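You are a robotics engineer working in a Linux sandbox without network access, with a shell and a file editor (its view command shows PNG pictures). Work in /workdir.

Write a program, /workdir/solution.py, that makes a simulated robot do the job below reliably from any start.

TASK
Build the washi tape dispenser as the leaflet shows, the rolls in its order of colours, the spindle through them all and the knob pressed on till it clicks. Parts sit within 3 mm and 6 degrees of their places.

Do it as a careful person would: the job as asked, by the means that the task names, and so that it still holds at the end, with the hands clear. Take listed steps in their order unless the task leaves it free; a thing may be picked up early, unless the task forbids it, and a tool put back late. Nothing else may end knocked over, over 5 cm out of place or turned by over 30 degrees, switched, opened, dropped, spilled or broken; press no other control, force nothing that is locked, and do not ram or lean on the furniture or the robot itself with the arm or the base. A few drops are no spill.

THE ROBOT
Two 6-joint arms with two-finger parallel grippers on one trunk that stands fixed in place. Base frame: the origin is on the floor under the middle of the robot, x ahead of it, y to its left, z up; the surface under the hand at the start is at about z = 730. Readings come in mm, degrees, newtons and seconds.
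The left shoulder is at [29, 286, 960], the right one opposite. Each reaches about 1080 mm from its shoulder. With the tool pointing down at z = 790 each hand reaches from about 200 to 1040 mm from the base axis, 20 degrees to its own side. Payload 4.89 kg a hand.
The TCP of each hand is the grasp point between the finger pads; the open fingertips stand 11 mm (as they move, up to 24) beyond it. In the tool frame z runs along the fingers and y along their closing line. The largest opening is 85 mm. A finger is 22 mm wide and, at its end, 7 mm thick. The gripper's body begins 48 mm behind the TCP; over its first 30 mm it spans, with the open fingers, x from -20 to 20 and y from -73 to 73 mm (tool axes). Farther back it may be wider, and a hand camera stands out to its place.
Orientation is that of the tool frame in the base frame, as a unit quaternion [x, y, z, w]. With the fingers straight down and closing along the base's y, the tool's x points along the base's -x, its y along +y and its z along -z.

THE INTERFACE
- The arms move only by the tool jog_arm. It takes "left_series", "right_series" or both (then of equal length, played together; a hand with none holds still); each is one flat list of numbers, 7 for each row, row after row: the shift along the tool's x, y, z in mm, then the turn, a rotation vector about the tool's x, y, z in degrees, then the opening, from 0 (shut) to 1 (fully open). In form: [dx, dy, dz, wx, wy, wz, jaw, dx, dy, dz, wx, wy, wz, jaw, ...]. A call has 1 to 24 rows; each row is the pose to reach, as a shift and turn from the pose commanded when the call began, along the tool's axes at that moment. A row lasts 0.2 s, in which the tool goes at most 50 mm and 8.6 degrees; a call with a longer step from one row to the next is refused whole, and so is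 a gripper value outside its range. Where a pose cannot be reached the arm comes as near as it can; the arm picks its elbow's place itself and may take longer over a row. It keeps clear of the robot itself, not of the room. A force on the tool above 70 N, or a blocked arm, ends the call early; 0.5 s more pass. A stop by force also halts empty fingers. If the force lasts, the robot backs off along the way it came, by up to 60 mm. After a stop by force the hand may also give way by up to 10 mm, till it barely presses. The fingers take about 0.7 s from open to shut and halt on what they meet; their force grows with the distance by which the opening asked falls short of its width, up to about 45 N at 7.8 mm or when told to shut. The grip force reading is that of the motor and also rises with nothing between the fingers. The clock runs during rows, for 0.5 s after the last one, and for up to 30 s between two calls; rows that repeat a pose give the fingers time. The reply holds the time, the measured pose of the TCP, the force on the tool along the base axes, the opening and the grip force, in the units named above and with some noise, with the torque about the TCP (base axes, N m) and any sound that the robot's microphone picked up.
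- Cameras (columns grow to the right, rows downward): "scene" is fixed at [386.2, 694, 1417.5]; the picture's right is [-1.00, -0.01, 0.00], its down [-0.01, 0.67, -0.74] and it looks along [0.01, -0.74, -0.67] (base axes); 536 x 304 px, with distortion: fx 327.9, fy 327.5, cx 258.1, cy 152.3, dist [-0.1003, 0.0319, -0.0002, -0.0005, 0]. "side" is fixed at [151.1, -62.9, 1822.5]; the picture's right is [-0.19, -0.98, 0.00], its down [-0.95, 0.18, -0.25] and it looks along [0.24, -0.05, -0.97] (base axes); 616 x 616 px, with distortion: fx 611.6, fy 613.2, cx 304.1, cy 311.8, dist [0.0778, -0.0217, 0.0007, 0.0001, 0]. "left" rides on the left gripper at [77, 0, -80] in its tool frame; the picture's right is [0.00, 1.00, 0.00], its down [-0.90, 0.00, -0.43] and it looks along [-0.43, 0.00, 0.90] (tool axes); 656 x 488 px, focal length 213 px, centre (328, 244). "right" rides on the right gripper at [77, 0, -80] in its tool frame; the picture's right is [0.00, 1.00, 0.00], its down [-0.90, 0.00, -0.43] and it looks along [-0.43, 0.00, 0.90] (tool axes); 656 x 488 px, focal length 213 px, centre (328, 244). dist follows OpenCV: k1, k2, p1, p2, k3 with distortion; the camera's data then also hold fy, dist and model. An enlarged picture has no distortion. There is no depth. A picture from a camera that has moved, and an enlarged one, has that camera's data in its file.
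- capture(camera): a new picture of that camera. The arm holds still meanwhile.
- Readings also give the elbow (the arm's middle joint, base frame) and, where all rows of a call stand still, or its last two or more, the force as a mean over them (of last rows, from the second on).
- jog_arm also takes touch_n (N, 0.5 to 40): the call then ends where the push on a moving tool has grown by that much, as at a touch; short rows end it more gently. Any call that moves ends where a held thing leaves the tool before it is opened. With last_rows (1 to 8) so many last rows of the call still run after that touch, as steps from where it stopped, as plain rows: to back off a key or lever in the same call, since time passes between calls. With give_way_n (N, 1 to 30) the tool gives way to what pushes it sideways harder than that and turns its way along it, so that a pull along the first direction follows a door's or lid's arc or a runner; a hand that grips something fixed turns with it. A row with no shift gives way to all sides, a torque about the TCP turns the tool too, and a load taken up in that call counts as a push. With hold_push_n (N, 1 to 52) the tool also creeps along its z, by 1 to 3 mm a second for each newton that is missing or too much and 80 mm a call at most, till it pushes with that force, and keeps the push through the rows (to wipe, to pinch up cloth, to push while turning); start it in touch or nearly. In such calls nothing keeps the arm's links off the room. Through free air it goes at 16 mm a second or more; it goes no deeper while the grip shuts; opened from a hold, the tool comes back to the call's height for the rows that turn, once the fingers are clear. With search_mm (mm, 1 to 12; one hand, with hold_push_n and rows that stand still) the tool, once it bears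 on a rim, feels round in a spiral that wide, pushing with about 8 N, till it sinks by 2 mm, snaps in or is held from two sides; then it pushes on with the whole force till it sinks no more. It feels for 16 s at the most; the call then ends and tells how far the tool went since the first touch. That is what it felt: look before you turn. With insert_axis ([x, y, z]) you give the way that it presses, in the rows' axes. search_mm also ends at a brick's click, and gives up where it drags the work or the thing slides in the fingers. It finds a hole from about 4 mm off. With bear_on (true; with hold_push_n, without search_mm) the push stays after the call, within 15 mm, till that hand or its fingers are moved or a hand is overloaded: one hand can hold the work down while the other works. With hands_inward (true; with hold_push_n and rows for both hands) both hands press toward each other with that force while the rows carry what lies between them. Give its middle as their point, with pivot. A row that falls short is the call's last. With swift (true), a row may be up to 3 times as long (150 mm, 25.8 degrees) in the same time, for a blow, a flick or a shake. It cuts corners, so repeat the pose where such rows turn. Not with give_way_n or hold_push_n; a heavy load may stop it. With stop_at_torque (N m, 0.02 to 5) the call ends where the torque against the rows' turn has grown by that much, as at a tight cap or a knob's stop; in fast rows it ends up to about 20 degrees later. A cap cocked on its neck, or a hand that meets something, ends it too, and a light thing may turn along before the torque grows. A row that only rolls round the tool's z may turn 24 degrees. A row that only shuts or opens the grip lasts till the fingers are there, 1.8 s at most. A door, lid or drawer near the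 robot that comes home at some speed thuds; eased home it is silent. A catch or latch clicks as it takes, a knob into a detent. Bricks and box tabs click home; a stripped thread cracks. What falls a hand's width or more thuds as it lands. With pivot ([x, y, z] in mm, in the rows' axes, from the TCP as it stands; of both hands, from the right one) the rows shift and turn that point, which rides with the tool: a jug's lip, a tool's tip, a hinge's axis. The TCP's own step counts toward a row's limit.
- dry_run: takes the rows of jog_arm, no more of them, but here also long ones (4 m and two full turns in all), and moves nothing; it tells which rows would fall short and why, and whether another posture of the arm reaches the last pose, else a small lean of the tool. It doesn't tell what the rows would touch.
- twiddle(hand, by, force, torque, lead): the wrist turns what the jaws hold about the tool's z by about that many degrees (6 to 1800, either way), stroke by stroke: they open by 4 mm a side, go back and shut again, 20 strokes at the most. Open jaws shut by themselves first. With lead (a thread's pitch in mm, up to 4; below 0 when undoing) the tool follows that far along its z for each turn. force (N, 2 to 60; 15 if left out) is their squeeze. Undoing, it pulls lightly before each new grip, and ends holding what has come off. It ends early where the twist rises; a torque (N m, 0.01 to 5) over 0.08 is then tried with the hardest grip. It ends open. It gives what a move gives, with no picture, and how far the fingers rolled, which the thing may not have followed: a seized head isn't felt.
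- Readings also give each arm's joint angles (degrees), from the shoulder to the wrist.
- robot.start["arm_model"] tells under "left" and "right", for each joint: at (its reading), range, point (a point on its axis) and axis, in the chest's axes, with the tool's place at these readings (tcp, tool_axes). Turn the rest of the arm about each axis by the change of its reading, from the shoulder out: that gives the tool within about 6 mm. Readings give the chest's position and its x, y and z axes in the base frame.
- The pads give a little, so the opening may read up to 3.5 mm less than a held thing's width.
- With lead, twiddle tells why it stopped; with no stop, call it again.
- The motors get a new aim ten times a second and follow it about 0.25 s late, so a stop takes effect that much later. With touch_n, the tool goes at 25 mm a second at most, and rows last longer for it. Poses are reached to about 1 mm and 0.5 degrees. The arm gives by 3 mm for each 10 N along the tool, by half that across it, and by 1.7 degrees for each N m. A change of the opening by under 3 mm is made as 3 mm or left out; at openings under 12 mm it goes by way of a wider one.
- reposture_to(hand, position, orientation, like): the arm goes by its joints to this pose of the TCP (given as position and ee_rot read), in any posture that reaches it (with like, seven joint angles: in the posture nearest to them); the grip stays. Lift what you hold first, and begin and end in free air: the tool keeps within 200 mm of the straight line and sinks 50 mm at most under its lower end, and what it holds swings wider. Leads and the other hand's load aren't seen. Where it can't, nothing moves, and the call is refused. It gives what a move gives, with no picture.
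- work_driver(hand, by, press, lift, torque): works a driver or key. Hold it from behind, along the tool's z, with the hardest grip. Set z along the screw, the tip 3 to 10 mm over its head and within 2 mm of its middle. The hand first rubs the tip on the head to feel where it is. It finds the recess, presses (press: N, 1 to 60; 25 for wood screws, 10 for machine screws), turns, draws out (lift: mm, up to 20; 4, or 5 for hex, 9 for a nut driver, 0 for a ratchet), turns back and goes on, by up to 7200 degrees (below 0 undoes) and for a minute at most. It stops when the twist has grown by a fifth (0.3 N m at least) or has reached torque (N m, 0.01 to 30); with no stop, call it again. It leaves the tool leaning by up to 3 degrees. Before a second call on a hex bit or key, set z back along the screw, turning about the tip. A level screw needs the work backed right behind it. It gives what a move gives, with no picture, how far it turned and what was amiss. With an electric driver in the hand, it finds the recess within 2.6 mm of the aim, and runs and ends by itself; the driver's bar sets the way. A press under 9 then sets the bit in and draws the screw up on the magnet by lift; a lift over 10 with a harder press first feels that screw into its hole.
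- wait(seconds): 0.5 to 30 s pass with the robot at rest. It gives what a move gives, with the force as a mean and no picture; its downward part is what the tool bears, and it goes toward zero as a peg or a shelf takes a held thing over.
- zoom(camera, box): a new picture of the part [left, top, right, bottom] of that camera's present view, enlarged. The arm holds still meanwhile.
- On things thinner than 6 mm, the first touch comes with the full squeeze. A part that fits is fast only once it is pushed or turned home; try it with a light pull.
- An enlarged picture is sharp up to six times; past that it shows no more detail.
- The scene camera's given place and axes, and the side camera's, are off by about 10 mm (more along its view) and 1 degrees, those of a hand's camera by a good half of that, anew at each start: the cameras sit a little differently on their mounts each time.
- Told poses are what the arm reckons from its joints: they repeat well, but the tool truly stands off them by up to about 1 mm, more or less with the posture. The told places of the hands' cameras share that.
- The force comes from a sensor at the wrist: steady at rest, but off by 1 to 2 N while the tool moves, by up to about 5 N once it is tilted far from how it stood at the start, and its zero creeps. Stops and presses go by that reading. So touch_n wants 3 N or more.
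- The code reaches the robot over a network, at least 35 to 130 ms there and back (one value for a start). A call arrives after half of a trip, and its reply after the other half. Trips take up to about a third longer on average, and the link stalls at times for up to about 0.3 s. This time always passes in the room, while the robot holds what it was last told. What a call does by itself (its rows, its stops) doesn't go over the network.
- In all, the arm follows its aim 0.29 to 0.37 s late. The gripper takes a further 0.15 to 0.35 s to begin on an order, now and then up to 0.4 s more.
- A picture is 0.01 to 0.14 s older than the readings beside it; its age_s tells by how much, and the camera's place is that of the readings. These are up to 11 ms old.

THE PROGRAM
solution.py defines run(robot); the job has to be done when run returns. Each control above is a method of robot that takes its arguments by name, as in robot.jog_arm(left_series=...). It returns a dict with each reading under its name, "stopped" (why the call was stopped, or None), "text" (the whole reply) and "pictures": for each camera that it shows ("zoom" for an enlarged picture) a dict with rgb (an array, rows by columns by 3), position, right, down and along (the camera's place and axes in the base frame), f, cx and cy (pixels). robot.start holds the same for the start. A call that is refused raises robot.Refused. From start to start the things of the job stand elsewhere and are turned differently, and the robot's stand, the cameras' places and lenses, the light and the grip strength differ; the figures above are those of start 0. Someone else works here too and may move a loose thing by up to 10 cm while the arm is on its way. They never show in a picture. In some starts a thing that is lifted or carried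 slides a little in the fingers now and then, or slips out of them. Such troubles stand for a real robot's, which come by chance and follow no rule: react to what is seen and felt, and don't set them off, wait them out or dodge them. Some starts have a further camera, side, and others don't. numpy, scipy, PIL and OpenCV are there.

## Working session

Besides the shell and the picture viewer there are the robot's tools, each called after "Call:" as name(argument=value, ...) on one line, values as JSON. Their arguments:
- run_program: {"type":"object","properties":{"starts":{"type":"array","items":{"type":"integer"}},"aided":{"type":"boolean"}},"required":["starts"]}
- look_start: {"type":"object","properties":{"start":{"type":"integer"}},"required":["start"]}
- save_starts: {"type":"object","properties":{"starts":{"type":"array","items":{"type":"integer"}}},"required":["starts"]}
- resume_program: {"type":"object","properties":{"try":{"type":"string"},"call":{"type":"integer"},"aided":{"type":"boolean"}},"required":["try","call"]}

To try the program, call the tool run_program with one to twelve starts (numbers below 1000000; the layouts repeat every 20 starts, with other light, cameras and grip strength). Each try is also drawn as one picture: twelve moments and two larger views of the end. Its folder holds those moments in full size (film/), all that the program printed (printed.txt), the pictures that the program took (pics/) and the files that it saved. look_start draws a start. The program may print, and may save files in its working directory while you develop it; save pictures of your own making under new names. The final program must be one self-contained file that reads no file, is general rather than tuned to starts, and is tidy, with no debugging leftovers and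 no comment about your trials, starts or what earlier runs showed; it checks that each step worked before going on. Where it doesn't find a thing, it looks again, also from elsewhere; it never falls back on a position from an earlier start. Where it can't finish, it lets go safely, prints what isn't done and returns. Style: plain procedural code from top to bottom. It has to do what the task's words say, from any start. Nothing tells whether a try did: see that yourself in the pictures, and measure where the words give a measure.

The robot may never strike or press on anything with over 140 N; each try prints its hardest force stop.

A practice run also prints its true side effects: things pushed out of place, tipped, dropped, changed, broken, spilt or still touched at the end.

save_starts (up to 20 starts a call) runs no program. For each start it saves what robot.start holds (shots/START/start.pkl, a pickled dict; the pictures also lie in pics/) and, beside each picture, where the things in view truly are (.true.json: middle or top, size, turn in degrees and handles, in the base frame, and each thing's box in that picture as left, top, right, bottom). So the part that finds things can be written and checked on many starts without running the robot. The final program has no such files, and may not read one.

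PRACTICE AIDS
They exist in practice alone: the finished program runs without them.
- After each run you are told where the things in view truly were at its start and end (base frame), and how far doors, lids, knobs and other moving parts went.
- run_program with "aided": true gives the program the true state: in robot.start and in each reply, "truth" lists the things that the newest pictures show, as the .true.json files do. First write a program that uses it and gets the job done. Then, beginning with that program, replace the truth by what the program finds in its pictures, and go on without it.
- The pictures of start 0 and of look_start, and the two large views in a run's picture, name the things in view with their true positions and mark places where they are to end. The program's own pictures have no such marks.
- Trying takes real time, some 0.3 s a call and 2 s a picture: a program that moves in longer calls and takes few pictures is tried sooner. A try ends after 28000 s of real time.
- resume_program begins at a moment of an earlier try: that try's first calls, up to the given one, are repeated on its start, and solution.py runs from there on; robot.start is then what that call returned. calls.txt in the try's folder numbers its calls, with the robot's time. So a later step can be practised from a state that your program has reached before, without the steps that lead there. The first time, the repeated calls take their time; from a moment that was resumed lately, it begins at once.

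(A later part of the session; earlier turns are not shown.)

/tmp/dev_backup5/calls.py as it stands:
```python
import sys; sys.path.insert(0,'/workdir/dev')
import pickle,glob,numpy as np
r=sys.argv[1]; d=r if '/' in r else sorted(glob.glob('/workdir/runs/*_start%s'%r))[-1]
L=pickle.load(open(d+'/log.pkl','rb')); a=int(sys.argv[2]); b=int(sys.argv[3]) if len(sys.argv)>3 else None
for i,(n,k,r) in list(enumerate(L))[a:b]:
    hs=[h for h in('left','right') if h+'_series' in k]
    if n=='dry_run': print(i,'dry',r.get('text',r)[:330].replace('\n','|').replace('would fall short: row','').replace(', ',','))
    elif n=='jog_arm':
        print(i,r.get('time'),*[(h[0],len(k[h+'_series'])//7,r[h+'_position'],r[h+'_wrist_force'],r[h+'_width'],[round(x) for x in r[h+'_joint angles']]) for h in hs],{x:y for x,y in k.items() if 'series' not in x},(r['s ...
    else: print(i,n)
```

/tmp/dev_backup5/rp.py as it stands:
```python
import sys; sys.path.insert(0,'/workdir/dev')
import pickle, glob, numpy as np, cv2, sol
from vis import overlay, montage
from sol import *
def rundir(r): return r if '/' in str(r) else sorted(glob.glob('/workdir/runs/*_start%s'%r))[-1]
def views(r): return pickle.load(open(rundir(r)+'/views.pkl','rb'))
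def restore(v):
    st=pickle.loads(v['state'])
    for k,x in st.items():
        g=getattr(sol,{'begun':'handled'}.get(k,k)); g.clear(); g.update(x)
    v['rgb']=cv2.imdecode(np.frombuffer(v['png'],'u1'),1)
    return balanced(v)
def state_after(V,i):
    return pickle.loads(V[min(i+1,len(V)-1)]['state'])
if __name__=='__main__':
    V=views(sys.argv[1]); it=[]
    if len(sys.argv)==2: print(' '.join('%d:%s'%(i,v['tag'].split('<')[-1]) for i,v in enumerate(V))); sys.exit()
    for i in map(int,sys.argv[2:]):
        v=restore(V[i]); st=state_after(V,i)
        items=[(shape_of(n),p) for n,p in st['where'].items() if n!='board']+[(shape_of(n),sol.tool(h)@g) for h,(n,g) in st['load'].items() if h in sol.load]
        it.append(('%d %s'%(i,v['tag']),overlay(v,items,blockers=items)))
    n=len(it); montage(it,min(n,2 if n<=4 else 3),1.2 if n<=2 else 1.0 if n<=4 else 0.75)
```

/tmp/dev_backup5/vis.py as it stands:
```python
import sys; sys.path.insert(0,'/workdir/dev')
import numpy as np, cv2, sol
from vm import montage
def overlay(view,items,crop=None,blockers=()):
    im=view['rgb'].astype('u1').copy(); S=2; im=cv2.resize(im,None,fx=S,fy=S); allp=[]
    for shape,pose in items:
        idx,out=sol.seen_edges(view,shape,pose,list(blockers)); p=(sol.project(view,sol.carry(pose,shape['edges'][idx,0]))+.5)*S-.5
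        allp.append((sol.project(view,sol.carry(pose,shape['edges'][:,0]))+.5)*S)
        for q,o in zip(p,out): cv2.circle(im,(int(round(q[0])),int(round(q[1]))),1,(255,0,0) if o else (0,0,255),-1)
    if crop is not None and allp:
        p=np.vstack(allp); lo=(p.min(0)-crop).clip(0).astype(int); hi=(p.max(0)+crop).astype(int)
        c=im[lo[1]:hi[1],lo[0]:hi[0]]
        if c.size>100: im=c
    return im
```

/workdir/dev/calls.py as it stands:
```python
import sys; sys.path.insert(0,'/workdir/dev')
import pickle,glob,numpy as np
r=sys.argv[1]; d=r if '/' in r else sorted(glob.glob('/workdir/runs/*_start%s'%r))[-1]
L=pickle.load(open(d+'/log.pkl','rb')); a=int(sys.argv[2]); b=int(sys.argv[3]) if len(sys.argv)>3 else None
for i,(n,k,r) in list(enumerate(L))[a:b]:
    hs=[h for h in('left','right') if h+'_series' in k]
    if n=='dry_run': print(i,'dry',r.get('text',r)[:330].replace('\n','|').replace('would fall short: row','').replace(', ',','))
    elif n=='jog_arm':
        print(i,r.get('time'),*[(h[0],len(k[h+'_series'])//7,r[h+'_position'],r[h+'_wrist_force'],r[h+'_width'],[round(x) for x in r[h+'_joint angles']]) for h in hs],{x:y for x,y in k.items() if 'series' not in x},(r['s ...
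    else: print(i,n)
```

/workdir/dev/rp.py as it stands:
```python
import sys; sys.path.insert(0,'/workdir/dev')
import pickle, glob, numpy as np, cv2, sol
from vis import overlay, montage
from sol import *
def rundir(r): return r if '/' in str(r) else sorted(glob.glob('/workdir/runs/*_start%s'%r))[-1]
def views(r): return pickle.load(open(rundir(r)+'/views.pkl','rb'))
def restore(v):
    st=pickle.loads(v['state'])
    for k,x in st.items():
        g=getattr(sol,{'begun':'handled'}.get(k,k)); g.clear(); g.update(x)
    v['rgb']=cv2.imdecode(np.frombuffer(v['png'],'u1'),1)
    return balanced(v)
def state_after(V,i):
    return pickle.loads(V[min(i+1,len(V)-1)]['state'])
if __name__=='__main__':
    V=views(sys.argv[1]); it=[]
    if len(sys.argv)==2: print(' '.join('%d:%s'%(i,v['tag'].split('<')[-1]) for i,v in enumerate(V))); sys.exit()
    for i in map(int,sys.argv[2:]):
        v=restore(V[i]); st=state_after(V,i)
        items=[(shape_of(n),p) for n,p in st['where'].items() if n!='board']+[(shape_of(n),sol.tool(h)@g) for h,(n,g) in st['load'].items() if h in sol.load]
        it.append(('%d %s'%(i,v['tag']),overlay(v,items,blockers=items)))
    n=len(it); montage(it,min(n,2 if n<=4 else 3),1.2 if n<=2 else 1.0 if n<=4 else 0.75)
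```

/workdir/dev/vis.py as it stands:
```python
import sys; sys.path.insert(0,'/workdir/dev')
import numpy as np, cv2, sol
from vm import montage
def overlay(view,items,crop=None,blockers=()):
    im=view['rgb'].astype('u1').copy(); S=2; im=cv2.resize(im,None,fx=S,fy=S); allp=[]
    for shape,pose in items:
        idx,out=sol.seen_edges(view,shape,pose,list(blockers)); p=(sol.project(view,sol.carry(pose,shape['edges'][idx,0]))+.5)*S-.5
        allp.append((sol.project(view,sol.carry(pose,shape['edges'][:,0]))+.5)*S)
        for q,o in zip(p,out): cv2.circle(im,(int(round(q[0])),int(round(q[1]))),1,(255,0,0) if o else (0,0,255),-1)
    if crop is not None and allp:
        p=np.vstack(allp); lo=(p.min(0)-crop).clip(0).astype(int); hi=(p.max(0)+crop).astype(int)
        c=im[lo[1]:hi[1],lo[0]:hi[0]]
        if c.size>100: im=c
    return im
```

Call:
run_program(starts=[2,4,16,7,8,9,10,11], aided=true)

```text
start 2: the program ran to its end; ended at 996 s after 687 calls; force stops 0; side effects: none; picture: runs/019_start2/film.png
truly, at the start (base frame, mm): white cheek middle [520.0, 250.0, 766.0], turned 0.0 degrees; white cheek middle [440.0, 250.0, 766.0], turned 0.0 degrees; pink washi roll middle [404.0, -18.0, 745.0], turned 49.0 degrees; orange washi roll middle [626.0, -362.0, 745.0], turned -39.0 degrees; yellow washi roll middle [541.0, -180.0, 745.0], turned -130.0 degrees; green washi roll middle [537.0, -115.0, 745.0], turned 2.0 degrees; teal washi roll middle [572.0, -286.0, 745.0], turned -99.0 degrees; blue washi roll middle [662.0, -104.0, 745.0], turned 2.0 degrees; purple washi roll middle [364.0, -160.0, 743.0], turned -151.0 degrees; wooden spindle middle [645.0, 34.0, 756.0], turned -88.0 degrees; gold front bar middle [544.0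, 443.0, 739.0], turned 177.0 degrees; wooden back rail middle [669.0, 368.0, 748.0], turned -96.0 degrees; red end knob middle [395.0, 354.0, 746.0], turned 23.0 degrees; red ribbon reel middle [650.0, -470.0, 739.0], turned -90.0 degrees; dispenser base middle [515.0, 30.0, 752.0], turned -90.0 degrees; green project board middle [535.0, 30.0, 738.0], turned -90.0 degrees
truly, at the end (base frame, mm): white cheek middle [516.0, -46.0, 774.0], turned 90.0 degrees; white cheek middle [515.0, 106.0, 774.0], turned 90.0 degrees; pink washi roll middle [515.0, 88.0, 779.0], turned 0.0 degrees; orange washi roll middle [515.0, 69.0, 779.0], turned 0.0 degrees; yellow washi roll middle [515.0, 50.0, 779.0], turned -180.0 degrees; green washi roll middle [515.0, 31.0, 779.0], turned 0.0 degrees; teal washi roll middle [515.0, 11.0, 779.0], turned -180.0 degrees; blue washi roll middle [515.0, -8.0, 779.0], turned 0.0 degrees; purple washi roll middle [515.0, -27.0, 779.0], turned -180.0 degrees; wooden spindle middle [515.0, 28.0, 779.0], turned 0.0 degrees; gold front bar middle [544.0, 443.0, 739.0], turned 177.0 degrees; wooden back rail middle [548.0, 30.0, 792.0], turned -90.0 degrees; red end knob middle [515.0, 120.0, 779.0], turned 0.0 degrees; shut purple tin middle [650.0, 530.0, 740.0], turned -78.0 degrees; red ribbon reel middle [650.0, -470.0, 739.0], turned -90.0 degrees; white ribbon reel middle [702.0, -532.0, 739.0], turned -90.0 degrees
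DROP left cheek [439.5, 250.4, 809.9] c60
110 s: the left arm was stopped
166 s: the left cheek does not go into its place
DROP rail [668.2, 368.1, 797.2] c538
807 s: the rail slipped out of the fingers
821 s: the fingers did not get hold of the rail
825 s: the rail is no longer where it was
841 s: the fingers did not get hold of the rail
855 s: the fingers did not get hold of the rail
869 s: the fingers did not get hold of the rail
884 s: the fingers did not get hold of the rail
899 s: the fingers did not get hold of the rail
913 s: the fingers did not get hold of the rail
927 s: the fingers did not get hold of the rail
943 s: the fingers did not get hold of the rail
Not done: rail, bar
end 995.6

start 4: the program ran to its end; ended at 243 s after 145 calls; force stops 0; side effects: wd cheek1 is still touched; picture: runs/019_start4/film.png
truly, at the start (base frame, mm): white cheek middle [470.0, 200.0, 766.0], turned 0.0 degrees; white cheek middle [390.0, 200.0, 766.0], turned 0.0 degrees; pink washi roll middle [351.0, -391.0, 745.0], turned 80.0 degrees; orange washi roll middle [483.0, -185.0, 745.0], turned 97.0 degrees; yellow washi roll middle [382.0, -214.0, 745.0], turned 41.0 degrees; green washi roll middle [611.0, -186.0, 745.0], turned -13.0 degrees; teal washi roll middle [315.0, 32.0, 743.0], turned -17.0 degrees; blue washi roll middle [574.0, -360.0, 745.0], turned -158.0 degrees; purple washi roll middle [314.0, -317.0, 743.0], turned -40.0 degrees; wooden spindle middle [595.0, -16.0, 756.0], turned -49.0 degrees; gold front bar middle [524.0, 219.0, 744.0], turned 95.0 degrees; wooden back rail middle [577.0, 347.0, 746.0], turned 93.0 degrees; red end knob middle [595.0, 149.0, 746.0], turned 174.0 degrees; shut purple tin middle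 [600.0, 480.0, 740.0], turned -78.0 degrees; shut green tin middle [707.0, 475.0, 740.0], turned -85.0 degrees; dispenser leaflet middle [791.0, -20.0, 863.0], turned -94.0 degrees
truly, at the end (base frame, mm): white cheek middle [470.0, 200.0, 766.0], turned 0.0 degrees; white cheek middle [441.0, 341.0, 890.0], turned 91.0 degrees; pink washi roll middle [351.0, -391.0, 745.0], turned 80.0 degrees; orange washi roll middle [483.0, -185.0, 745.0], turned 97.0 degrees; yellow washi roll middle [382.0, -214.0, 745.0], turned 41.0 degrees; green washi roll middle [611.0, -186.0, 745.0], turned -13.0 degrees; teal washi roll middle [315.0, 32.0, 743.0], turned -17.0 degrees; blue washi roll middle [574.0, -360.0, 745.0], turned -158.0 degrees; purple washi roll middle [314.0, -317.0, 743.0], turned -40.0 degrees; wooden spindle middle [595.0, -16.0, 756.0], turned -49.0 degrees; gold front bar middle [524.0, 219.0, 744.0], turned 95.0 degrees; wooden back rail middle [577.0, 347.0, 746.0], turned 93.0 degrees; red end knob middle [595.0, 149.0, 746.0], turned 174.0 degrees; shut purple tin middle [600.0, 480.0, 740.0], turned -78.0 degrees; red ribbon reel middle [600.0, -520.0, 739.0], turned -90.0 degrees; blue ribbon reel middle [695.0, -515.0, 739.0], turned -90.0 degrees
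ch the place of the left cheek
217 s: there is no free spot for the left cheek
217 s: the left arm cannot reach the place of the left cheek
217 s: there is no free spot for the left cheek
217 s: the left arm cannot reach the place of the left cheek
217 s: there is no free spot for the left cheek
217 s: the left arm cannot reach the place of the left cheek
217 s: there is no free spot for the left cheek
217 s: the left arm cannot reach the place of the left cheek
217 s: there is no free spot for the left cheek
217 s: the left arm cannot reach the place of the left cheek
217 s: there is no free spot for the left cheek
217 s: the left arm cannot reach the place of the left cheek
217 s: there is no free spot for the left cheek
217 s: there is no free spot for the left cheek
Not done: left cheek, right cheek, pink, orange, yellow, green, teal, blue, purple, spindle, knob, rail, bar
end 242.6

start 16: the program ran to its end; ended at 1410 s after 998 calls; force stops 0; side effects: none; picture: runs/019_start16/film.png
truly, at the start (base frame, mm): white cheek middle [420.0, 50.0, 766.0], turned 0.0 degrees; white cheek middle [340.0, 50.0, 766.0], turned 0.0 degrees; pink washi roll middle [589.0, -457.0, 745.0], turned 171.0 degrees; orange washi roll middle [472.0, -330.0, 745.0], turned 111.0 degrees; yellow washi roll middle [547.0, -569.0, 745.0], turned -35.0 degrees; green washi roll middle [539.0, -313.0, 745.0], turned 8.0 degrees; teal washi roll middle [290.0, -118.0, 745.0], turned 27.0 degrees; blue washi roll middle [351.0, -353.0, 745.0], turned 77.0 degrees; purple washi roll middle [284.0, -445.0, 745.0], turned -18.0 degrees; wooden spindle middle [545.0, -166.0, 756.0], turned -86.0 degrees; gold front bar middle [505.0, 75.0, 751.0], turned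 -90.0 degrees; wooden back rail middle [614.0, 142.0, 738.0], turned 88.0 degrees; red end knob middle [438.0, 158.0, 746.0], turned -115.0 degrees; shut purple tin middle [550.0, 330.0, 740.0], turned -78.0 degrees; shut green tin middle [657.0, 325.0, 740.0], turned -85.0 degrees; dispenser leaflet middle [764.0, -181.0, 863.0], turned -85.0 degrees
truly, at the end (base frame, mm): white cheek middle [415.0, -247.0, 774.0], turned 90.0 degrees; white cheek middle [416.0, -94.0, 774.0], turned 90.0 degrees; pink washi roll middle [416.0, -112.0, 779.0], turned 180.0 degrees; orange washi roll middle [416.0, -132.0, 779.0], turned 0.0 degrees; yellow washi roll middle [416.0, -151.0, 779.0], turned 0.0 degrees; green washi roll middle [416.0, -170.0, 779.0], turned 0.0 degrees; teal washi roll middle [416.0, -190.0, 779.0], turned 0.0 degrees; blue washi roll middle [416.0, -209.0, 779.0], turned 0.0 degrees; purple washi roll middle [416.0, -229.0, 779.0], turned 0.0 degrees; wooden spindle middle [415.0, -174.0, 779.0], turned 0.0 degrees; gold front bar middle [382.0, -170.0, 792.0], turned -90.0 degrees; wooden back rail middle [448.0, -170.0, 792.0], turned -90.0 degrees; red end knob middle [416.0, -82.0, 779.0], turned 0.0 degrees; shut purple tin middle [550.0, 330.0, 740.0], turned -78.0 degrees; red ribbon reel middle [550.0, -670.0, 739.0], turned -90.0 degrees; blue ribbon reel middle [645.0, -665.0, 739.0], turned -90.0 degrees
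DROP right cheek [418.9, 49.3, 822.8] c84
140 s: the right cheek slipped out of the fingers
216 s: the right cheek does not go into its place
275 s: the right cheek does not go into its place
338 s: the right cheek does not go into its place
439 s: the right cheek does not go into its place
502 s: the right cheek does not go into its place
565 s: the right cheek does not go into its place
625 s: the right cheek does not go into its place
648 s: the right cheek slipped out of the fingers
DROP rail [405.5, -89.6, 852.4] c897
1282 s: the rail slipped out of the fingers
DROP bar [502.5, 75.5, 854.4] c949
1347 s: the bar slipped out of the fingers
The dispenser is built.
end 1409.7

start 7: the program ran to its end; ended at 859 s after 611 calls; force stops 0; side effects: none; picture: runs/019_start7/film.png
truly, at the start (base frame, mm): white cheek middle [720.0, 250.0, 766.0], turned 0.0 degrees; white cheek middle [640.0, 250.0, 766.0], turned 0.0 degrees; pink washi roll middle [803.0, -170.0, 745.0], turned -112.0 degrees; orange washi roll middle [717.0, -351.0, 745.0], turned 3.0 degrees; yellow washi roll middle [573.0, -361.0, 743.0], turned -46.0 degrees; green washi roll middle [901.0, -236.0, 744.0], turned -71.0 degrees; teal washi roll middle [606.0, -280.0, 745.0], turned -111.0 degrees; blue washi roll middle [832.0, -320.0, 745.0], turned -168.0 degrees; purple washi roll middle [609.0, -181.0, 745.0], turned 88.0 degrees; wooden spindle middle [845.0, 34.0, 756.0], turned -82.0 degrees; gold front bar middle [603.0, 265.0, 744.0], turned -87.0 degrees; wooden back rail middle [888.0, 360.0, 746.0], turned 33.0 degrees; red end knob middle [588.0, 388.0, 746.0], turned -70.0 degrees; dispenser base middle [715.0, 30.0, 752.0], turned -90.0 degrees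; green project board middle [735.0, 30.0, 738.0], turned -90.0 degrees
truly, at the end (base frame, mm): white cheek middle [715.0, -46.0, 774.0], turned 90.0 degrees; white cheek middle [715.0, 106.0, 774.0], turned 90.0 degrees; pink washi roll middle [716.0, 88.0, 779.0], turned 180.0 degrees; orange washi roll middle [716.0, 69.0, 779.0], turned 0.0 degrees; yellow washi roll middle [716.0, 50.0, 779.0], turned 0.0 degrees; green washi roll middle [716.0, 30.0, 779.0], turned 180.0 degrees; teal washi roll middle [716.0, 10.0, 779.0], turned 180.0 degrees; blue washi roll middle [716.0, -8.0, 779.0], turned 180.0 degrees; purple washi roll middle [716.0, -28.0, 779.0], turned 0.0 degrees; wooden spindle middle [715.0, 26.0, 779.0], turned -180.0 degrees; gold front bar middle [682.0, 30.0, 792.0], turned -90.0 degrees; wooden back rail middle [748.0, 29.0, 792.0], turned 90.0 degrees; red end knob middle [715.0, 118.0, 779.0], turned -180.0 degrees; shut purple tin middle [850.0, 530.0, 740.0], turned -78.0 degrees; red ribbon reel middle [850.0, -470.0, 739.0], turned -90.0 degrees; white ribbon reel middle [902.0, -532.0, 739.0], turned -90.0 degrees
DROP right cheek [715.2, -0.7, 882.1] c87
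143 s: the right cheek slipped out of the fingers
236 s: the orange is no longer where it was
DROP knob [603.5, 343.1, 814.6] c475
679 s: the knob slipped out of the fingers
The dispenser is built.
end 858.5

start 8: the program ran to its end; ended at 840 s after 589 calls; force stops 0; side effects: none; picture: runs/019_start8/film.png
truly, at the start (base frame, mm): white cheek middle [370.0, 50.0, 766.0], turned 0.0 degrees; white cheek middle [290.0, 50.0, 766.0], turned 0.0 degrees; pink washi roll middle [300.0, -306.0, 745.0], turned 98.0 degrees; orange washi roll middle [476.0, -546.0, 745.0], turned -131.0 degrees; yellow washi roll middle [314.0, -568.0, 745.0], turned -80.0 degrees; green washi roll middle [462.0, -372.0, 745.0], turned -179.0 degrees; teal washi roll middle [388.0, -512.0, 745.0], turned -146.0 degrees; blue washi roll middle [383.0, -359.0, 745.0], turned -114.0 degrees; purple washi roll middle [211.0, -425.0, 742.0], turned 18.0 degrees; wooden spindle middle [495.0, -166.0, 756.0], turned -88.0 degrees; gold front bar middle [455.0, 215.0, 744.0], turned 164.0 degrees; wooden back rail middle [505.0, 75.0, 751.0], turned -90.0 degrees; red end knob middle [334.0, 147.0, 746.0], turned 91.0 degrees; dispenser leaflet middle [717.0, -182.0, 863.0], turned -97.0 degrees; red ribbon reel middle [500.0, -670.0, 739.0], turned -90.0 degrees; blue ribbon reel middle [595.0, -665.0, 739.0], turned -90.0 degrees
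truly, at the end (base frame, mm): white cheek middle [365.0, -247.0, 774.0], turned 90.0 degrees; white cheek middle [365.0, -94.0, 774.0], turned 90.0 degrees; pink washi roll middle [365.0, -112.0, 779.0], turned 0.0 degrees; orange washi roll middle [365.0, -131.0, 779.0], turned -180.0 degrees; yellow washi roll middle [365.0, -151.0, 779.0], turned 0.0 degrees; green washi roll middle [365.0, -171.0, 779.0], turned -180.0 degrees; teal washi roll middle [365.0, -189.0, 779.0], turned -180.0 degrees; blue washi roll middle [365.0, -209.0, 779.0], turned -180.0 degrees; purple washi roll middle [365.0, -228.0, 779.0], turned 0.0 degrees; wooden spindle middle [365.0, -174.0, 779.0], turned 0.0 degrees; gold front bar middle [332.0, -170.0, 792.0], turned 90.0 degrees; wooden back rail middle [398.0, -171.0, 792.0], turned -90.0 degrees; red end knob middle [365.0, -82.0, 779.0], turned 180.0 degrees; shut purple tin middle [500.0, 330.0, 740.0], turned -78.0 degrees; red ribbon reel middle [500.0, -670.0, 739.0], turned -90.0 degrees; blue ribbon reel middle [595.0, -665.0, 739.0], turned -90.0 degrees
304 s: the orange does not go into its place
DROP teal [387.5, -511.9, 793.0] c304
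445 s: the teal slipped out of the fingers
DROP spindle [473.5, -264.5, 850.2] c459
658 s: the spindle slipped out of the fingers
The dispenser is built.
end 839.7

start 9: the program ran to its end; ended at 945 s after 690 calls; force stops 0; side effects: none; picture: runs/019_start9/film.png
truly, at the start (base frame, mm): white cheek middle [370.0, 200.0, 766.0], turned 0.0 degrees; white cheek middle [290.0, 200.0, 766.0], turned 0.0 degrees; pink washi roll middle [340.0, -266.0, 745.0], turned -122.0 degrees; orange washi roll middle [456.0, -181.0, 745.0], turned -78.0 degrees; yellow washi roll middle [231.0, -249.0, 745.0], turned 94.0 degrees; green washi roll middle [300.0, -381.0, 745.0], turned 161.0 degrees; teal washi roll middle [241.0, -142.0, 745.0], turned -60.0 degrees; blue washi roll middle [430.0, -258.0, 745.0], turned 68.0 degrees; purple washi roll middle [397.0, -368.0, 745.0], turned 113.0 degrees; wooden spindle middle [495.0, -16.0, 756.0], turned -84.0 degrees; gold front bar middle [287.0, 302.0, 744.0], turned 175.0 degrees; wooden back rail middle [505.0, 225.0, 751.0], turned -90.0 degrees; red end knob middle [274.0, 110.0, 746.0], turned -124.0 degrees; dispenser leaflet middle [678.0, -34.0, 863.0], turned -93.0 degrees; dispenser base middle [365.0, -20.0, 752.0], turned -90.0 degrees; green project board middle [385.0, -20.0, 738.0], turned -90.0 degrees
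truly, at the end (base frame, mm): white cheek middle [365.0, -96.0, 774.0], turned -90.0 degrees; white cheek middle [365.0, 57.0, 774.0], turned 90.0 degrees; pink washi roll middle [365.0, 38.0, 779.0], turned 180.0 degrees; orange washi roll middle [365.0, 19.0, 779.0], turned 180.0 degrees; yellow washi roll middle [365.0, -1.0, 779.0], turned 0.0 degrees; green washi roll middle [365.0, -20.0, 779.0], turned 180.0 degrees; teal washi roll middle [365.0, -39.0, 779.0], turned 180.0 degrees; blue washi roll middle [365.0, -58.0, 779.0], turned 0.0 degrees; purple washi roll middle [365.0, -78.0, 779.0], turned 180.0 degrees; wooden spindle middle [365.0, -23.0, 779.0], turned -2.0 degrees; gold front bar middle [287.0, 302.0, 744.0], turned 175.0 degrees; wooden back rail middle [505.0, 225.0, 751.0], turned -90.0 degrees; red end knob middle [265.0, 121.0, 746.0], turned 110.0 degrees; shut purple tin middle [500.0, 480.0, 740.0], turned -78.0 degrees; red ribbon reel middle [500.0, -520.0, 739.0], turned -90.0 degrees; blue ribbon reel middle [595.0, -515.0, 739.0], turned -90.0 degrees
DROP right cheek [368.0, 86.0, 882.8] c85
132 s: the right cheek slipped out of the fingers
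150 s: the hands have no place to meet
150 s: the hands have no place to meet
658 s: the left arm found no way
659 s: the left arm found no way
DROP knob [273.0, 134.1, 784.4] c507
688 s: the knob slipped out of the fingers
707 s: the left arm found no way
708 s: the left arm found no way
739 s: the left arm found no way
770 s: the left arm found no way
802 s: the left arm found no way
832 s: the left arm found no way
863 s: the left arm found no way
895 s: the left arm found no way
926 s: the left arm found no way
Not done: knob, rail, bar
end 945.2

start 10: the program ran to its end; ended at 1068 s after 960 calls; force stops 0; side effects: none; picture: runs/019_start10/film.png
truly, at the start (base frame, mm): white cheek middle [370.0, 250.0, 766.0], turned 0.0 degrees; white cheek middle [290.0, 250.0, 766.0], turned 0.0 degrees; pink washi roll middle [219.0, -230.0, 744.0], turned 98.0 degrees; orange washi roll middle [509.0, -311.0, 745.0], turned 81.0 degrees; yellow washi roll middle [239.0, -360.0, 745.0], turned 58.0 degrees; green washi roll middle [370.0, -320.0, 745.0], turned -17.0 degrees; teal washi roll middle [522.0, -113.0, 745.0], turned -24.0 degrees; blue washi roll middle [459.0, -157.0, 745.0], turned -94.0 degrees; purple washi roll middle [366.0, -240.0, 745.0], turned 77.0 degrees; wooden spindle middle [495.0, 34.0, 756.0], turned -85.0 degrees; gold front bar middle [455.0, 275.0, 751.0], turned -90.0 degrees; wooden back rail middle [334.0, 417.0, 744.0], turned 63.0 degrees; red end knob middle [450.0, 414.0, 746.0], turned 18.0 degrees; dispenser leaflet middle [700.0, 54.0, 863.0], turned -83.0 degrees; shut green tin middle [607.0, 525.0, 740.0], turned -85.0 degrees; shut purple tin middle [500.0, 530.0, 740.0], turned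 -78.0 degrees
truly, at the end (base frame, mm): white cheek middle [384.0, -248.0, 767.0], turned 90.0 degrees; white cheek middle [364.0, 62.0, 775.0], turned 90.0 degrees; pink washi roll middle [363.0, 47.0, 780.0], turned 19.0 degrees; orange washi roll middle [365.0, 29.0, 783.0], turned 89.0 degrees; yellow washi roll middle [382.0, -150.0, 759.0], turned 0.0 degrees; green washi roll middle [383.0, -170.0, 760.0], turned -1.0 degrees; teal washi roll middle [383.0, -185.0, 760.0], turned -1.0 degrees; blue washi roll middle [384.0, -201.0, 761.0], turned -169.0 degrees; purple washi roll middle [384.0, -216.0, 763.0], turned 29.0 degrees; wooden spindle middle [384.0, -222.0, 767.0], turned 129.0 degrees; gold front bar middle [453.0, 232.0, 751.0], turned -90.0 degrees; wooden back rail middle [331.0, 373.0, 744.0], turned 63.0 degrees; red end knob middle [447.0, 370.0, 746.0], turned 18.0 degrees; shut purple tin middle [500.0, 530.0, 740.0], turned -78.0 degrees; red ribbon reel middle [500.0, -470.0, 739.0], turned -90.0 degrees; blue ribbon reel middle [595.0, -465.0, 739.0], turned -90.0 degrees
eft cheek
1026 s: no hand can get at the left cheek
1027 s: no hand can get at the left cheek
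1029 s: no hand can get at the left cheek
1031 s: no hand can get at the left cheek
1032 s: no hand can get at the left cheek
1032 s: the cheeks and rolls are not ready for the spindle
1046 s: no hand can get at the left cheek
1047 s: no hand can get at the left cheek
1049 s: no hand can get at the left cheek
1051 s: no hand can get at the left cheek
1052 s: no hand can get at the left cheek
1054 s: no hand can get at the left cheek
1056 s: no hand can get at the left cheek
1058 s: no hand can get at the left cheek
1059 s: no hand can get at the left cheek
1061 s: no hand can get at the left cheek
1063 s: no hand can get at the left cheek
1064 s: no hand can get at the left cheek
1064 s: the cheeks and rolls are not ready for the spindle
Not done: left cheek, spindle, knob, rail, bar
end 1068.1

start 11: the program ran to its end; ended at 252 s after 198 calls; force stops 0; side effects: none; picture: runs/019_start11/film.png
truly, at the start (base frame, mm): white cheek middle [470.0, 150.0, 766.0], turned 0.0 degrees; white cheek middle [390.0, 150.0, 766.0], turned 0.0 degrees; pink washi roll middle [530.0, -286.0, 745.0], turned 51.0 degrees; orange washi roll middle [350.0, -483.0, 742.0], turned 27.0 degrees; yellow washi roll middle [345.0, -221.0, 745.0], turned 119.0 degrees; green washi roll middle [320.0, -395.0, 744.0], turned 159.0 degrees; teal washi roll middle [500.0, -469.0, 745.0], turned 57.0 degrees; blue washi roll middle [624.0, -395.0, 745.0], turned -70.0 degrees; purple washi roll middle [314.0, -131.0, 743.0], turned -25.0 degrees; wooden spindle middle [595.0, -66.0, 756.0], turned -82.0 degrees; gold front bar middle [319.0, 111.0, 743.0], turned -68.0 degrees; wooden back rail middle [530.0, 309.0, 744.0], turned -36.0 degrees; red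 end knob middle [507.0, 171.0, 746.0], turned 9.0 degrees; dispenser leaflet middle [805.0, -117.0, 863.0], turned -100.0 degrees; dispenser base middle [465.0, -70.0, 752.0], turned -90.0 degrees; green project board middle [485.0, -70.0, 738.0], turned -90.0 degrees
truly, at the end (base frame, mm): white cheek middle [470.0, 148.0, 767.0], turned 0.0 degrees; white cheek middle [466.0, 7.0, 774.0], turned 90.0 degrees; pink washi roll middle [530.0, -286.0, 745.0], turned 51.0 degrees; orange washi roll middle [350.0, -483.0, 742.0], turned 27.0 degrees; yellow washi roll middle [345.0, -221.0, 745.0], turned 119.0 degrees; green washi roll middle [320.0, -395.0, 744.0], turned 159.0 degrees; teal washi roll middle [500.0, -469.0, 745.0], turned 57.0 degrees; blue washi roll middle [624.0, -395.0, 745.0], turned -70.0 degrees; purple washi roll middle [314.0, -131.0, 743.0], turned -25.0 degrees; wooden spindle middle [595.0, -66.0, 756.0], turned -82.0 degrees; gold front bar middle [319.0, 111.0, 743.0], turned -68.0 degrees; wooden back rail middle [530.0, 309.0, 744.0], turned -36.0 degrees; red end knob middle [507.0, 171.0, 746.0], turned 9.0 degrees; red ribbon reel middle [600.0, -570.0, 739.0], turned -90.0 degrees; shut purple tin middle [600.0, 430.0, 740.0], turned -78.0 degrees; blue ribbon reel middle [695.0, -565.0, 739.0], turned -90.0 degrees
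DROP right cheek [469.9, 149.7, 820.3] c83
127 s: the right cheek slipped out of the fingers
139 s: the right cheek slipped out of the fingers
153 s: the fingers did not get hold of the right cheek
168 s: the fingers did not get hold of the right cheek
172 s: the right cheek is no longer where it was
177 s: the right cheek is no longer where it was
192 s: the fingers did not get hold of the right cheek
204 s: the fingers did not get hold of the right cheek
217 s: the fingers did not get hold of the right cheek
230 s: the fingers did not get hold of the right cheek
233 s: the right cheek is no longer where it was
248 s: the fingers did not get hold of the right cheek
Not done: right cheek, pink, orange, yellow, green, teal, blue, purple, spindle, knob, rail, bar
end 252.0
```

```bash
cd /workdir
grep -nE "^[0-9D]|>>|fed|pushed" runs/019_start10/trace.txt | cut -c1-230 | head -30
```

```text
27:DROP right cheek [369.8, 249.9, 807.2] c83
28:130 s: the left arm was stopped
38:   >> call 101 ['the left tool went since the first touch: [-2.1, 1.3, -5.1]', 'stopped in row 2 (left hand): it sank and bears again, or is held from two sides; the commanded pose is now the measured one']
43:   >> call 108 ['the left tool went since the first touch: [-0.2, -0.5, -7.3]', 'stopped in row 2 (left hand): it sank and bears again, or is held from two sides; the commanded pose is now the measured one']
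50:DROP pink [220.6, -225.5, 780.1] c128
51:207 s: the pink slipped out of the fingers
112:498 s: the fingers did not get hold of the blue
118:DROP blue [451.1, -102.1, 831.2] c372
119:524 s: the blue slipped out of the fingers
158:   >> call 496 ['heard: thud']
159:DROP spindle [473.5, -65.1, 849.5] c497
160:691 s: the spindle slipped out of the fingers
169:  fed 69.5 [ 0.2 -1.3 -0.7]
172:  fed 73.0 [ 0.7 -2.2 -1.1]
175:  fed 131.7 [-0.1 -1.9 -0.9]
178:  fed 137.1 [-0.2 -0.5 -0.8]
181:  fed 133.9 [ 0.  -0.6  0.2]
182:743 s: the spindle does not go in
185:  fed 137.1 [-0.3 -1.1  0.4]
188:  fed 139.1 [-0.2 -0.9 -0.4]
191:  fed 50.2 [-1.  -0.7 -0.7]
192:761 s: the spindle cannot be made out in the fingers
198:789 s: no hand can get at the left cheek
201:791 s: no hand can get at the left cheek
204:792 s: no hand can get at the left cheek
207:794 s: no hand can get at the left cheek
210:796 s: no hand can get at the left cheek
213:798 s: no hand can get at the left cheek
216:799 s: no hand can get at the left cheek
219:801 s: no hand can get at the left cheek
```

View /workdir/runs/019_start10/film.png

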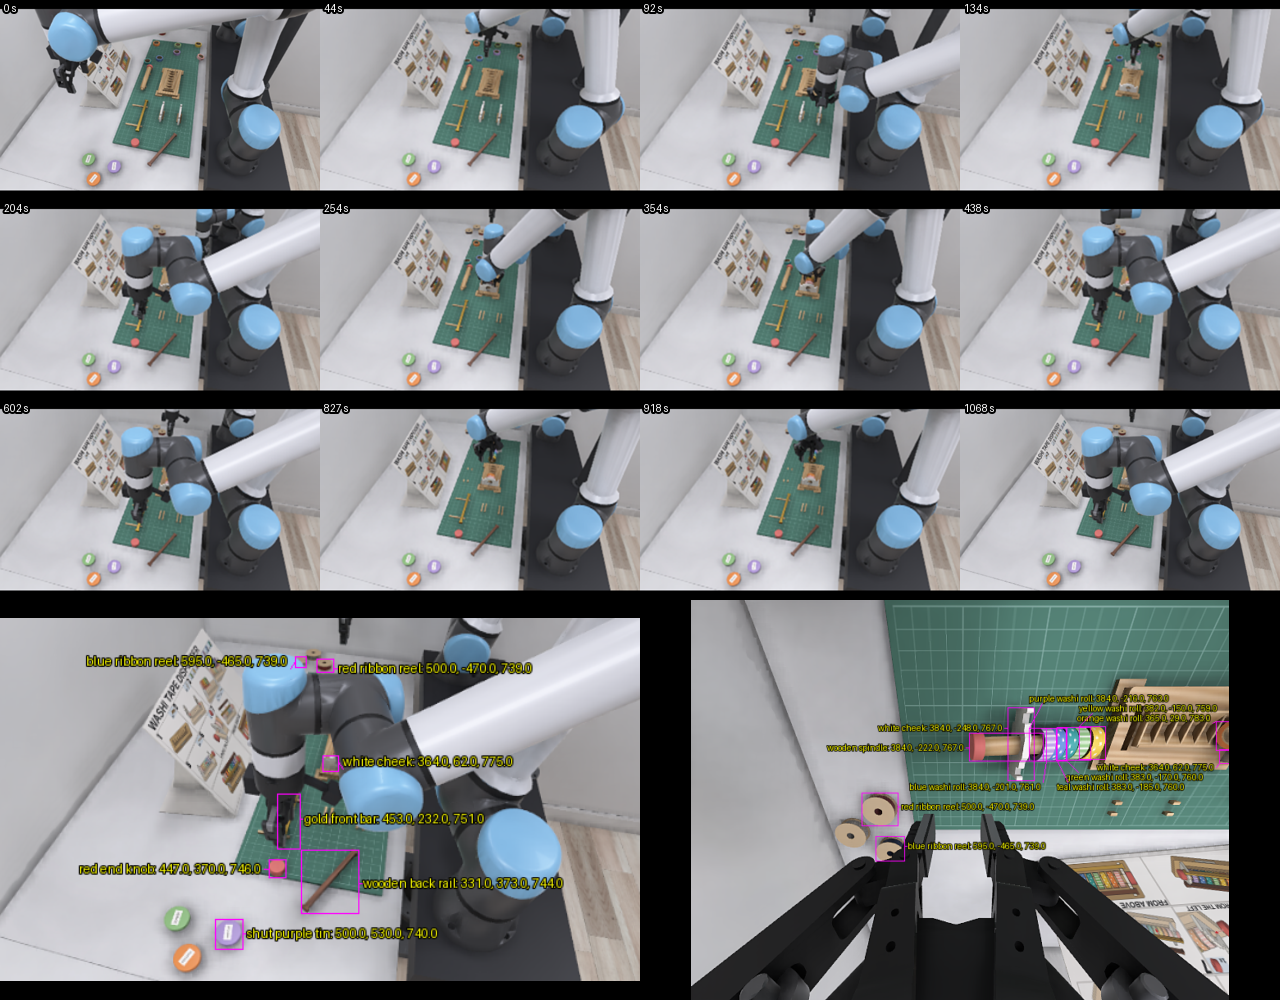

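```bash
cd /workdir; sed -n 159,196p runs/019_start10/trace.txt | cut -c1-170; python3 dev/calls.py 10 518 545 | grep -v dry | cut -c1-150; python3 dev/rp.py 10 | tr ' ' '\n' | sed -n 80,98p | tr '\n' ' '
```

```text
DROP spindle [473.5, -65.1, 849.5] c497
691 s: the spindle slipped out of the fingers
  review {'left cheek': 0.4, 'right cheek': 0.9, 'pink': 0.69, 'orange': 0.88, 'yellow': 0.85, 'green': 0.57, 'teal': 0.6, 'blue': 0.63, 'purple': 0.52}
  confirm spindle 0.24 [468.5   1.9 835.1] tilt 71 [ 0.5  9.9 82.1] t696 v89 c503
  confirm spindle 0.82 [468.1  -9.4 754.5] tilt 90 [ 0.1 -1.4  1.5] t700 v91 c509
  seated? spindle [104.2 -35.1 -24.3] [-0.1 -1.6  0. ]
  hover spindle 0.83 [468.2  -8.2 753.7] tilt 93 [ 0.2 -0.2  0.7] t703 v92 c512
  took spindle right 23.6 [ 0.8  0.3 -0.3 -0.4  0.1  0.2] tilt 12
  held spindle 0.95 [-0.1  1.1  0.2] [59.   0.3 31.6] [59.7 -0.  31.5]
  base [-0.4 -0.6  0.1 -0.  -0.   0. ] 0.45
  fed 69.5 [ 0.2 -1.3 -0.7]
  held spindle 0.96 [-0.   0.4  0. ] [58.9 -0.  31.4] [59.   0.3 31.6]
  base [-0.3 -0.1  0.1 -0.  -0.   0.1] 0.00
  fed 73.0 [ 0.7 -2.2 -1.1]
  held spindle 0.82 [-0.   1.6  0. ] [59.3  0.3 30.2] [58.9 -0.  31.4]
  base [-0.3 -0.1  0.  -0.   0.   0. ] 0.00
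  fed 131.7 [-0.1 -1.9 -0.9]
  held spindle 0.87 [ 0.   3.1 -0.2] [59.8 -0.3 27.8] [59.3  0.3 30.2]
  base [-0.3 -0.2 -0.   0.  -0.   0.1] 0.00
  fed 137.1 [-0.2 -0.5 -0.8]
  held spindle 0.84 [-0.   4.3  0. ] [59.5 -0.2 24.1] [59.8 -0.3 27.8]
  base [-0.3 -0.2  0.   0.   0.   0.1] 0.00
  fed 133.9 [ 0.  -0.6  0.2]
743 s: the spindle does not go in
  held spindle 0.71 [ 0.   2.3 -0.1] [58.7  0.2 22.6] [59.5 -0.2 24.1]
  base [-0.3 -0.2  0.   0.   0.   0.1] 0.00
  fed 137.1 [-0.3 -1.1  0.4]
  held spindle 0.78 [-0.   3.   0.1] [58.5 -0.1 19.6] [58.7  0.2 22.6]
  base [-0.3 -0.2  0.   0.   0.   0.1] 0.00
  fed 139.1 [-0.2 -0.9 -0.4]
  held spindle 0.89 [-0.   1.4 -0.2] [58.9 -0.2 17.4] [58.5 -0.1 19.6]
  base [-0.3 -0.2  0.   0.   0.   0.1] 0.00
  fed 50.2 [-1.  -0.7 -0.7]
761 s: the spindle cannot be made out in the fingers
  review {'left cheek': 0.0, 'right cheek': 0.0, 'pink': 0.04, 'orange': 0.0, 'yellow': 0.0, 'green': 0.03, 'teal': 0.22, 'blue': 0.2, 'purple': 0.14}
  confirm left cheek 0.00 [364.3 107.5 779.2] tilt 15 [-0.7  0.5  5.2] t778 v103 c569
  confirm left cheek 0.75 [361.8  62.9 784.6] tilt 10 [-2.2  0.9  9.6] t784 v105 c575
  confirm left cheek 0.72 [360.4  62.9 788.7] tilt 3 [-3.6  0.9 13.7] t789 v107 c581
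519 712.5 ('r', 9, [363.2, -226.0, 808.8], [-0.1, -1.0, -0.2], 23.6, [0, 1, 0, 149, 151, 75, 89]) {} 
520 zoom
521 713.7 ('r', 1, [364.5, -224.9, 796.5], [0.0, 0.0, 0.0], 23.6, [1, 5, 0, 149, 154, 76, 91]) {} 
522 718.4 ('r', 20, [364.2, -146.2, 796.9], [-0.5, -2.3, -0.8], 23.6, [14, 10, 0, 144, 157, 76, 104]) {'touch_n': 6} 
523 719.6 ('r', 18, [364.4, -144.8, 797.1], [0.2, -1.3, -0.7], 23.6, [14, 10, 0, 144, 157, 76, 105]) {'touch_n': 6} stopped in row 3 (right hand): the
524 722.0 ('r', 9, [363.7, -224.5, 797.7], [0.0, -0.8, 0.0], 23.6, [1, 4, 0, 149, 154, 76, 91]) {} 
525 zoom
526 723.3 ('r', 1, [364.6, -224.4, 799.0], [-0.3, -0.4, -0.1], 23.6, [1, 4, 0, 149, 153, 76, 91]) {} 
527 728.2 ('r', 20, [364.5, -148.2, 798.8], [0.7, -2.2, -1.1], 23.6, [14, 10, 0, 144, 157, 77, 104]) {'touch_n': 6} stopped in row 20 (right hand): th
528 730.5 ('r', 8, [363.7, -219.4, 798.2], [-0.7, 17.6, -2.7], 23.6, [1, 4, 0, 149, 154, 76, 91]) {} 
529 zoom
530 731.8 ('r', 1, [365.3, -220.2, 797.4], [-1.8, 19.7, -2.8], 23.6, [2, 5, 0, 148, 154, 77, 92]) {} 
531 733.7 ('r', 20, [365.8, -206.5, 798.1], [-0.1, -1.9, -0.9], 23.6, [6, 6, 0, 147, 154, 78, 96]) {'touch_n': 6} stopped in row 7 (right hand): the f
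532 734.8 ('r', 2, [366.5, -220.1, 798.6], [-0.6, 11.1, -1.9], 23.6, [3, 5, 0, 148, 154, 78, 92]) {} 
533 zoom
534 736.0 ('r', 1, [363.3, -224.7, 799.4], [-0.2, 0.7, 1.3], 23.6, [5, 4, 0, 148, 153, 81, 95]) {} 
535 737.7 ('r', 20, [362.5, -211.1, 799.0], [-0.2, -0.5, -0.8], 23.6, [7, 5, 0, 147, 153, 82, 98]) {'touch_n': 6} stopped in row 6 (right hand): the f
536 738.8 ('r', 2, [363.1, -222.8, 799.2], [-0.4, 0.5, 0.5], 23.6, [5, 4, 0, 148, 153, 82, 95]) {} 
537 zoom
538 740.0 ('r', 1, [364.9, -221.1, 798.5], [-0.5, 0.7, 1.7], 23.6, [8, 6, 0, 146, 152, 86, 98]) {} 
539 741.7 ('r', 20, [364.1, -206.9, 797.2], [0.0, -0.6, 0.2], 23.6, [11, 7, 0, 145, 152, 86, 101]) {'touch_n': 6} stopped in row 6 (right hand): the f
540 742.8 ('r', 2, [363.6, -220.7, 797.8], [-0.6, 1.2, -1.3], 23.6, [9, 6, 0, 146, 152, 86, 99]) {} 
542 743.9 ('r', 2, [364.6, -220.4, 812.2], [-0.7, 0.1, -1.3], 23.6, [9, 3, 0, 145, 148, 86, 99]) {} 
543 zoom
544 745.1 ('r', 1, [363.3, -219.5, 800.9], [0.1, -0.1, 0.2], 23.6, [10, 5, 0, 145, 151, 88, 100]) {} 
79:hand_over 80:fit_roll 81:aim_at_seat 82:aim_at_seat 83:aim_at_seat 84:confirm 85:advance 86:confirm 87:take 88:advance 89:confirm 90:advance 91:confirm 92:take 93:aim_at_seat 94:aim_at_seat 95:aim_at_seat 96:aim_at_seat 97:aim_at_seat 
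```

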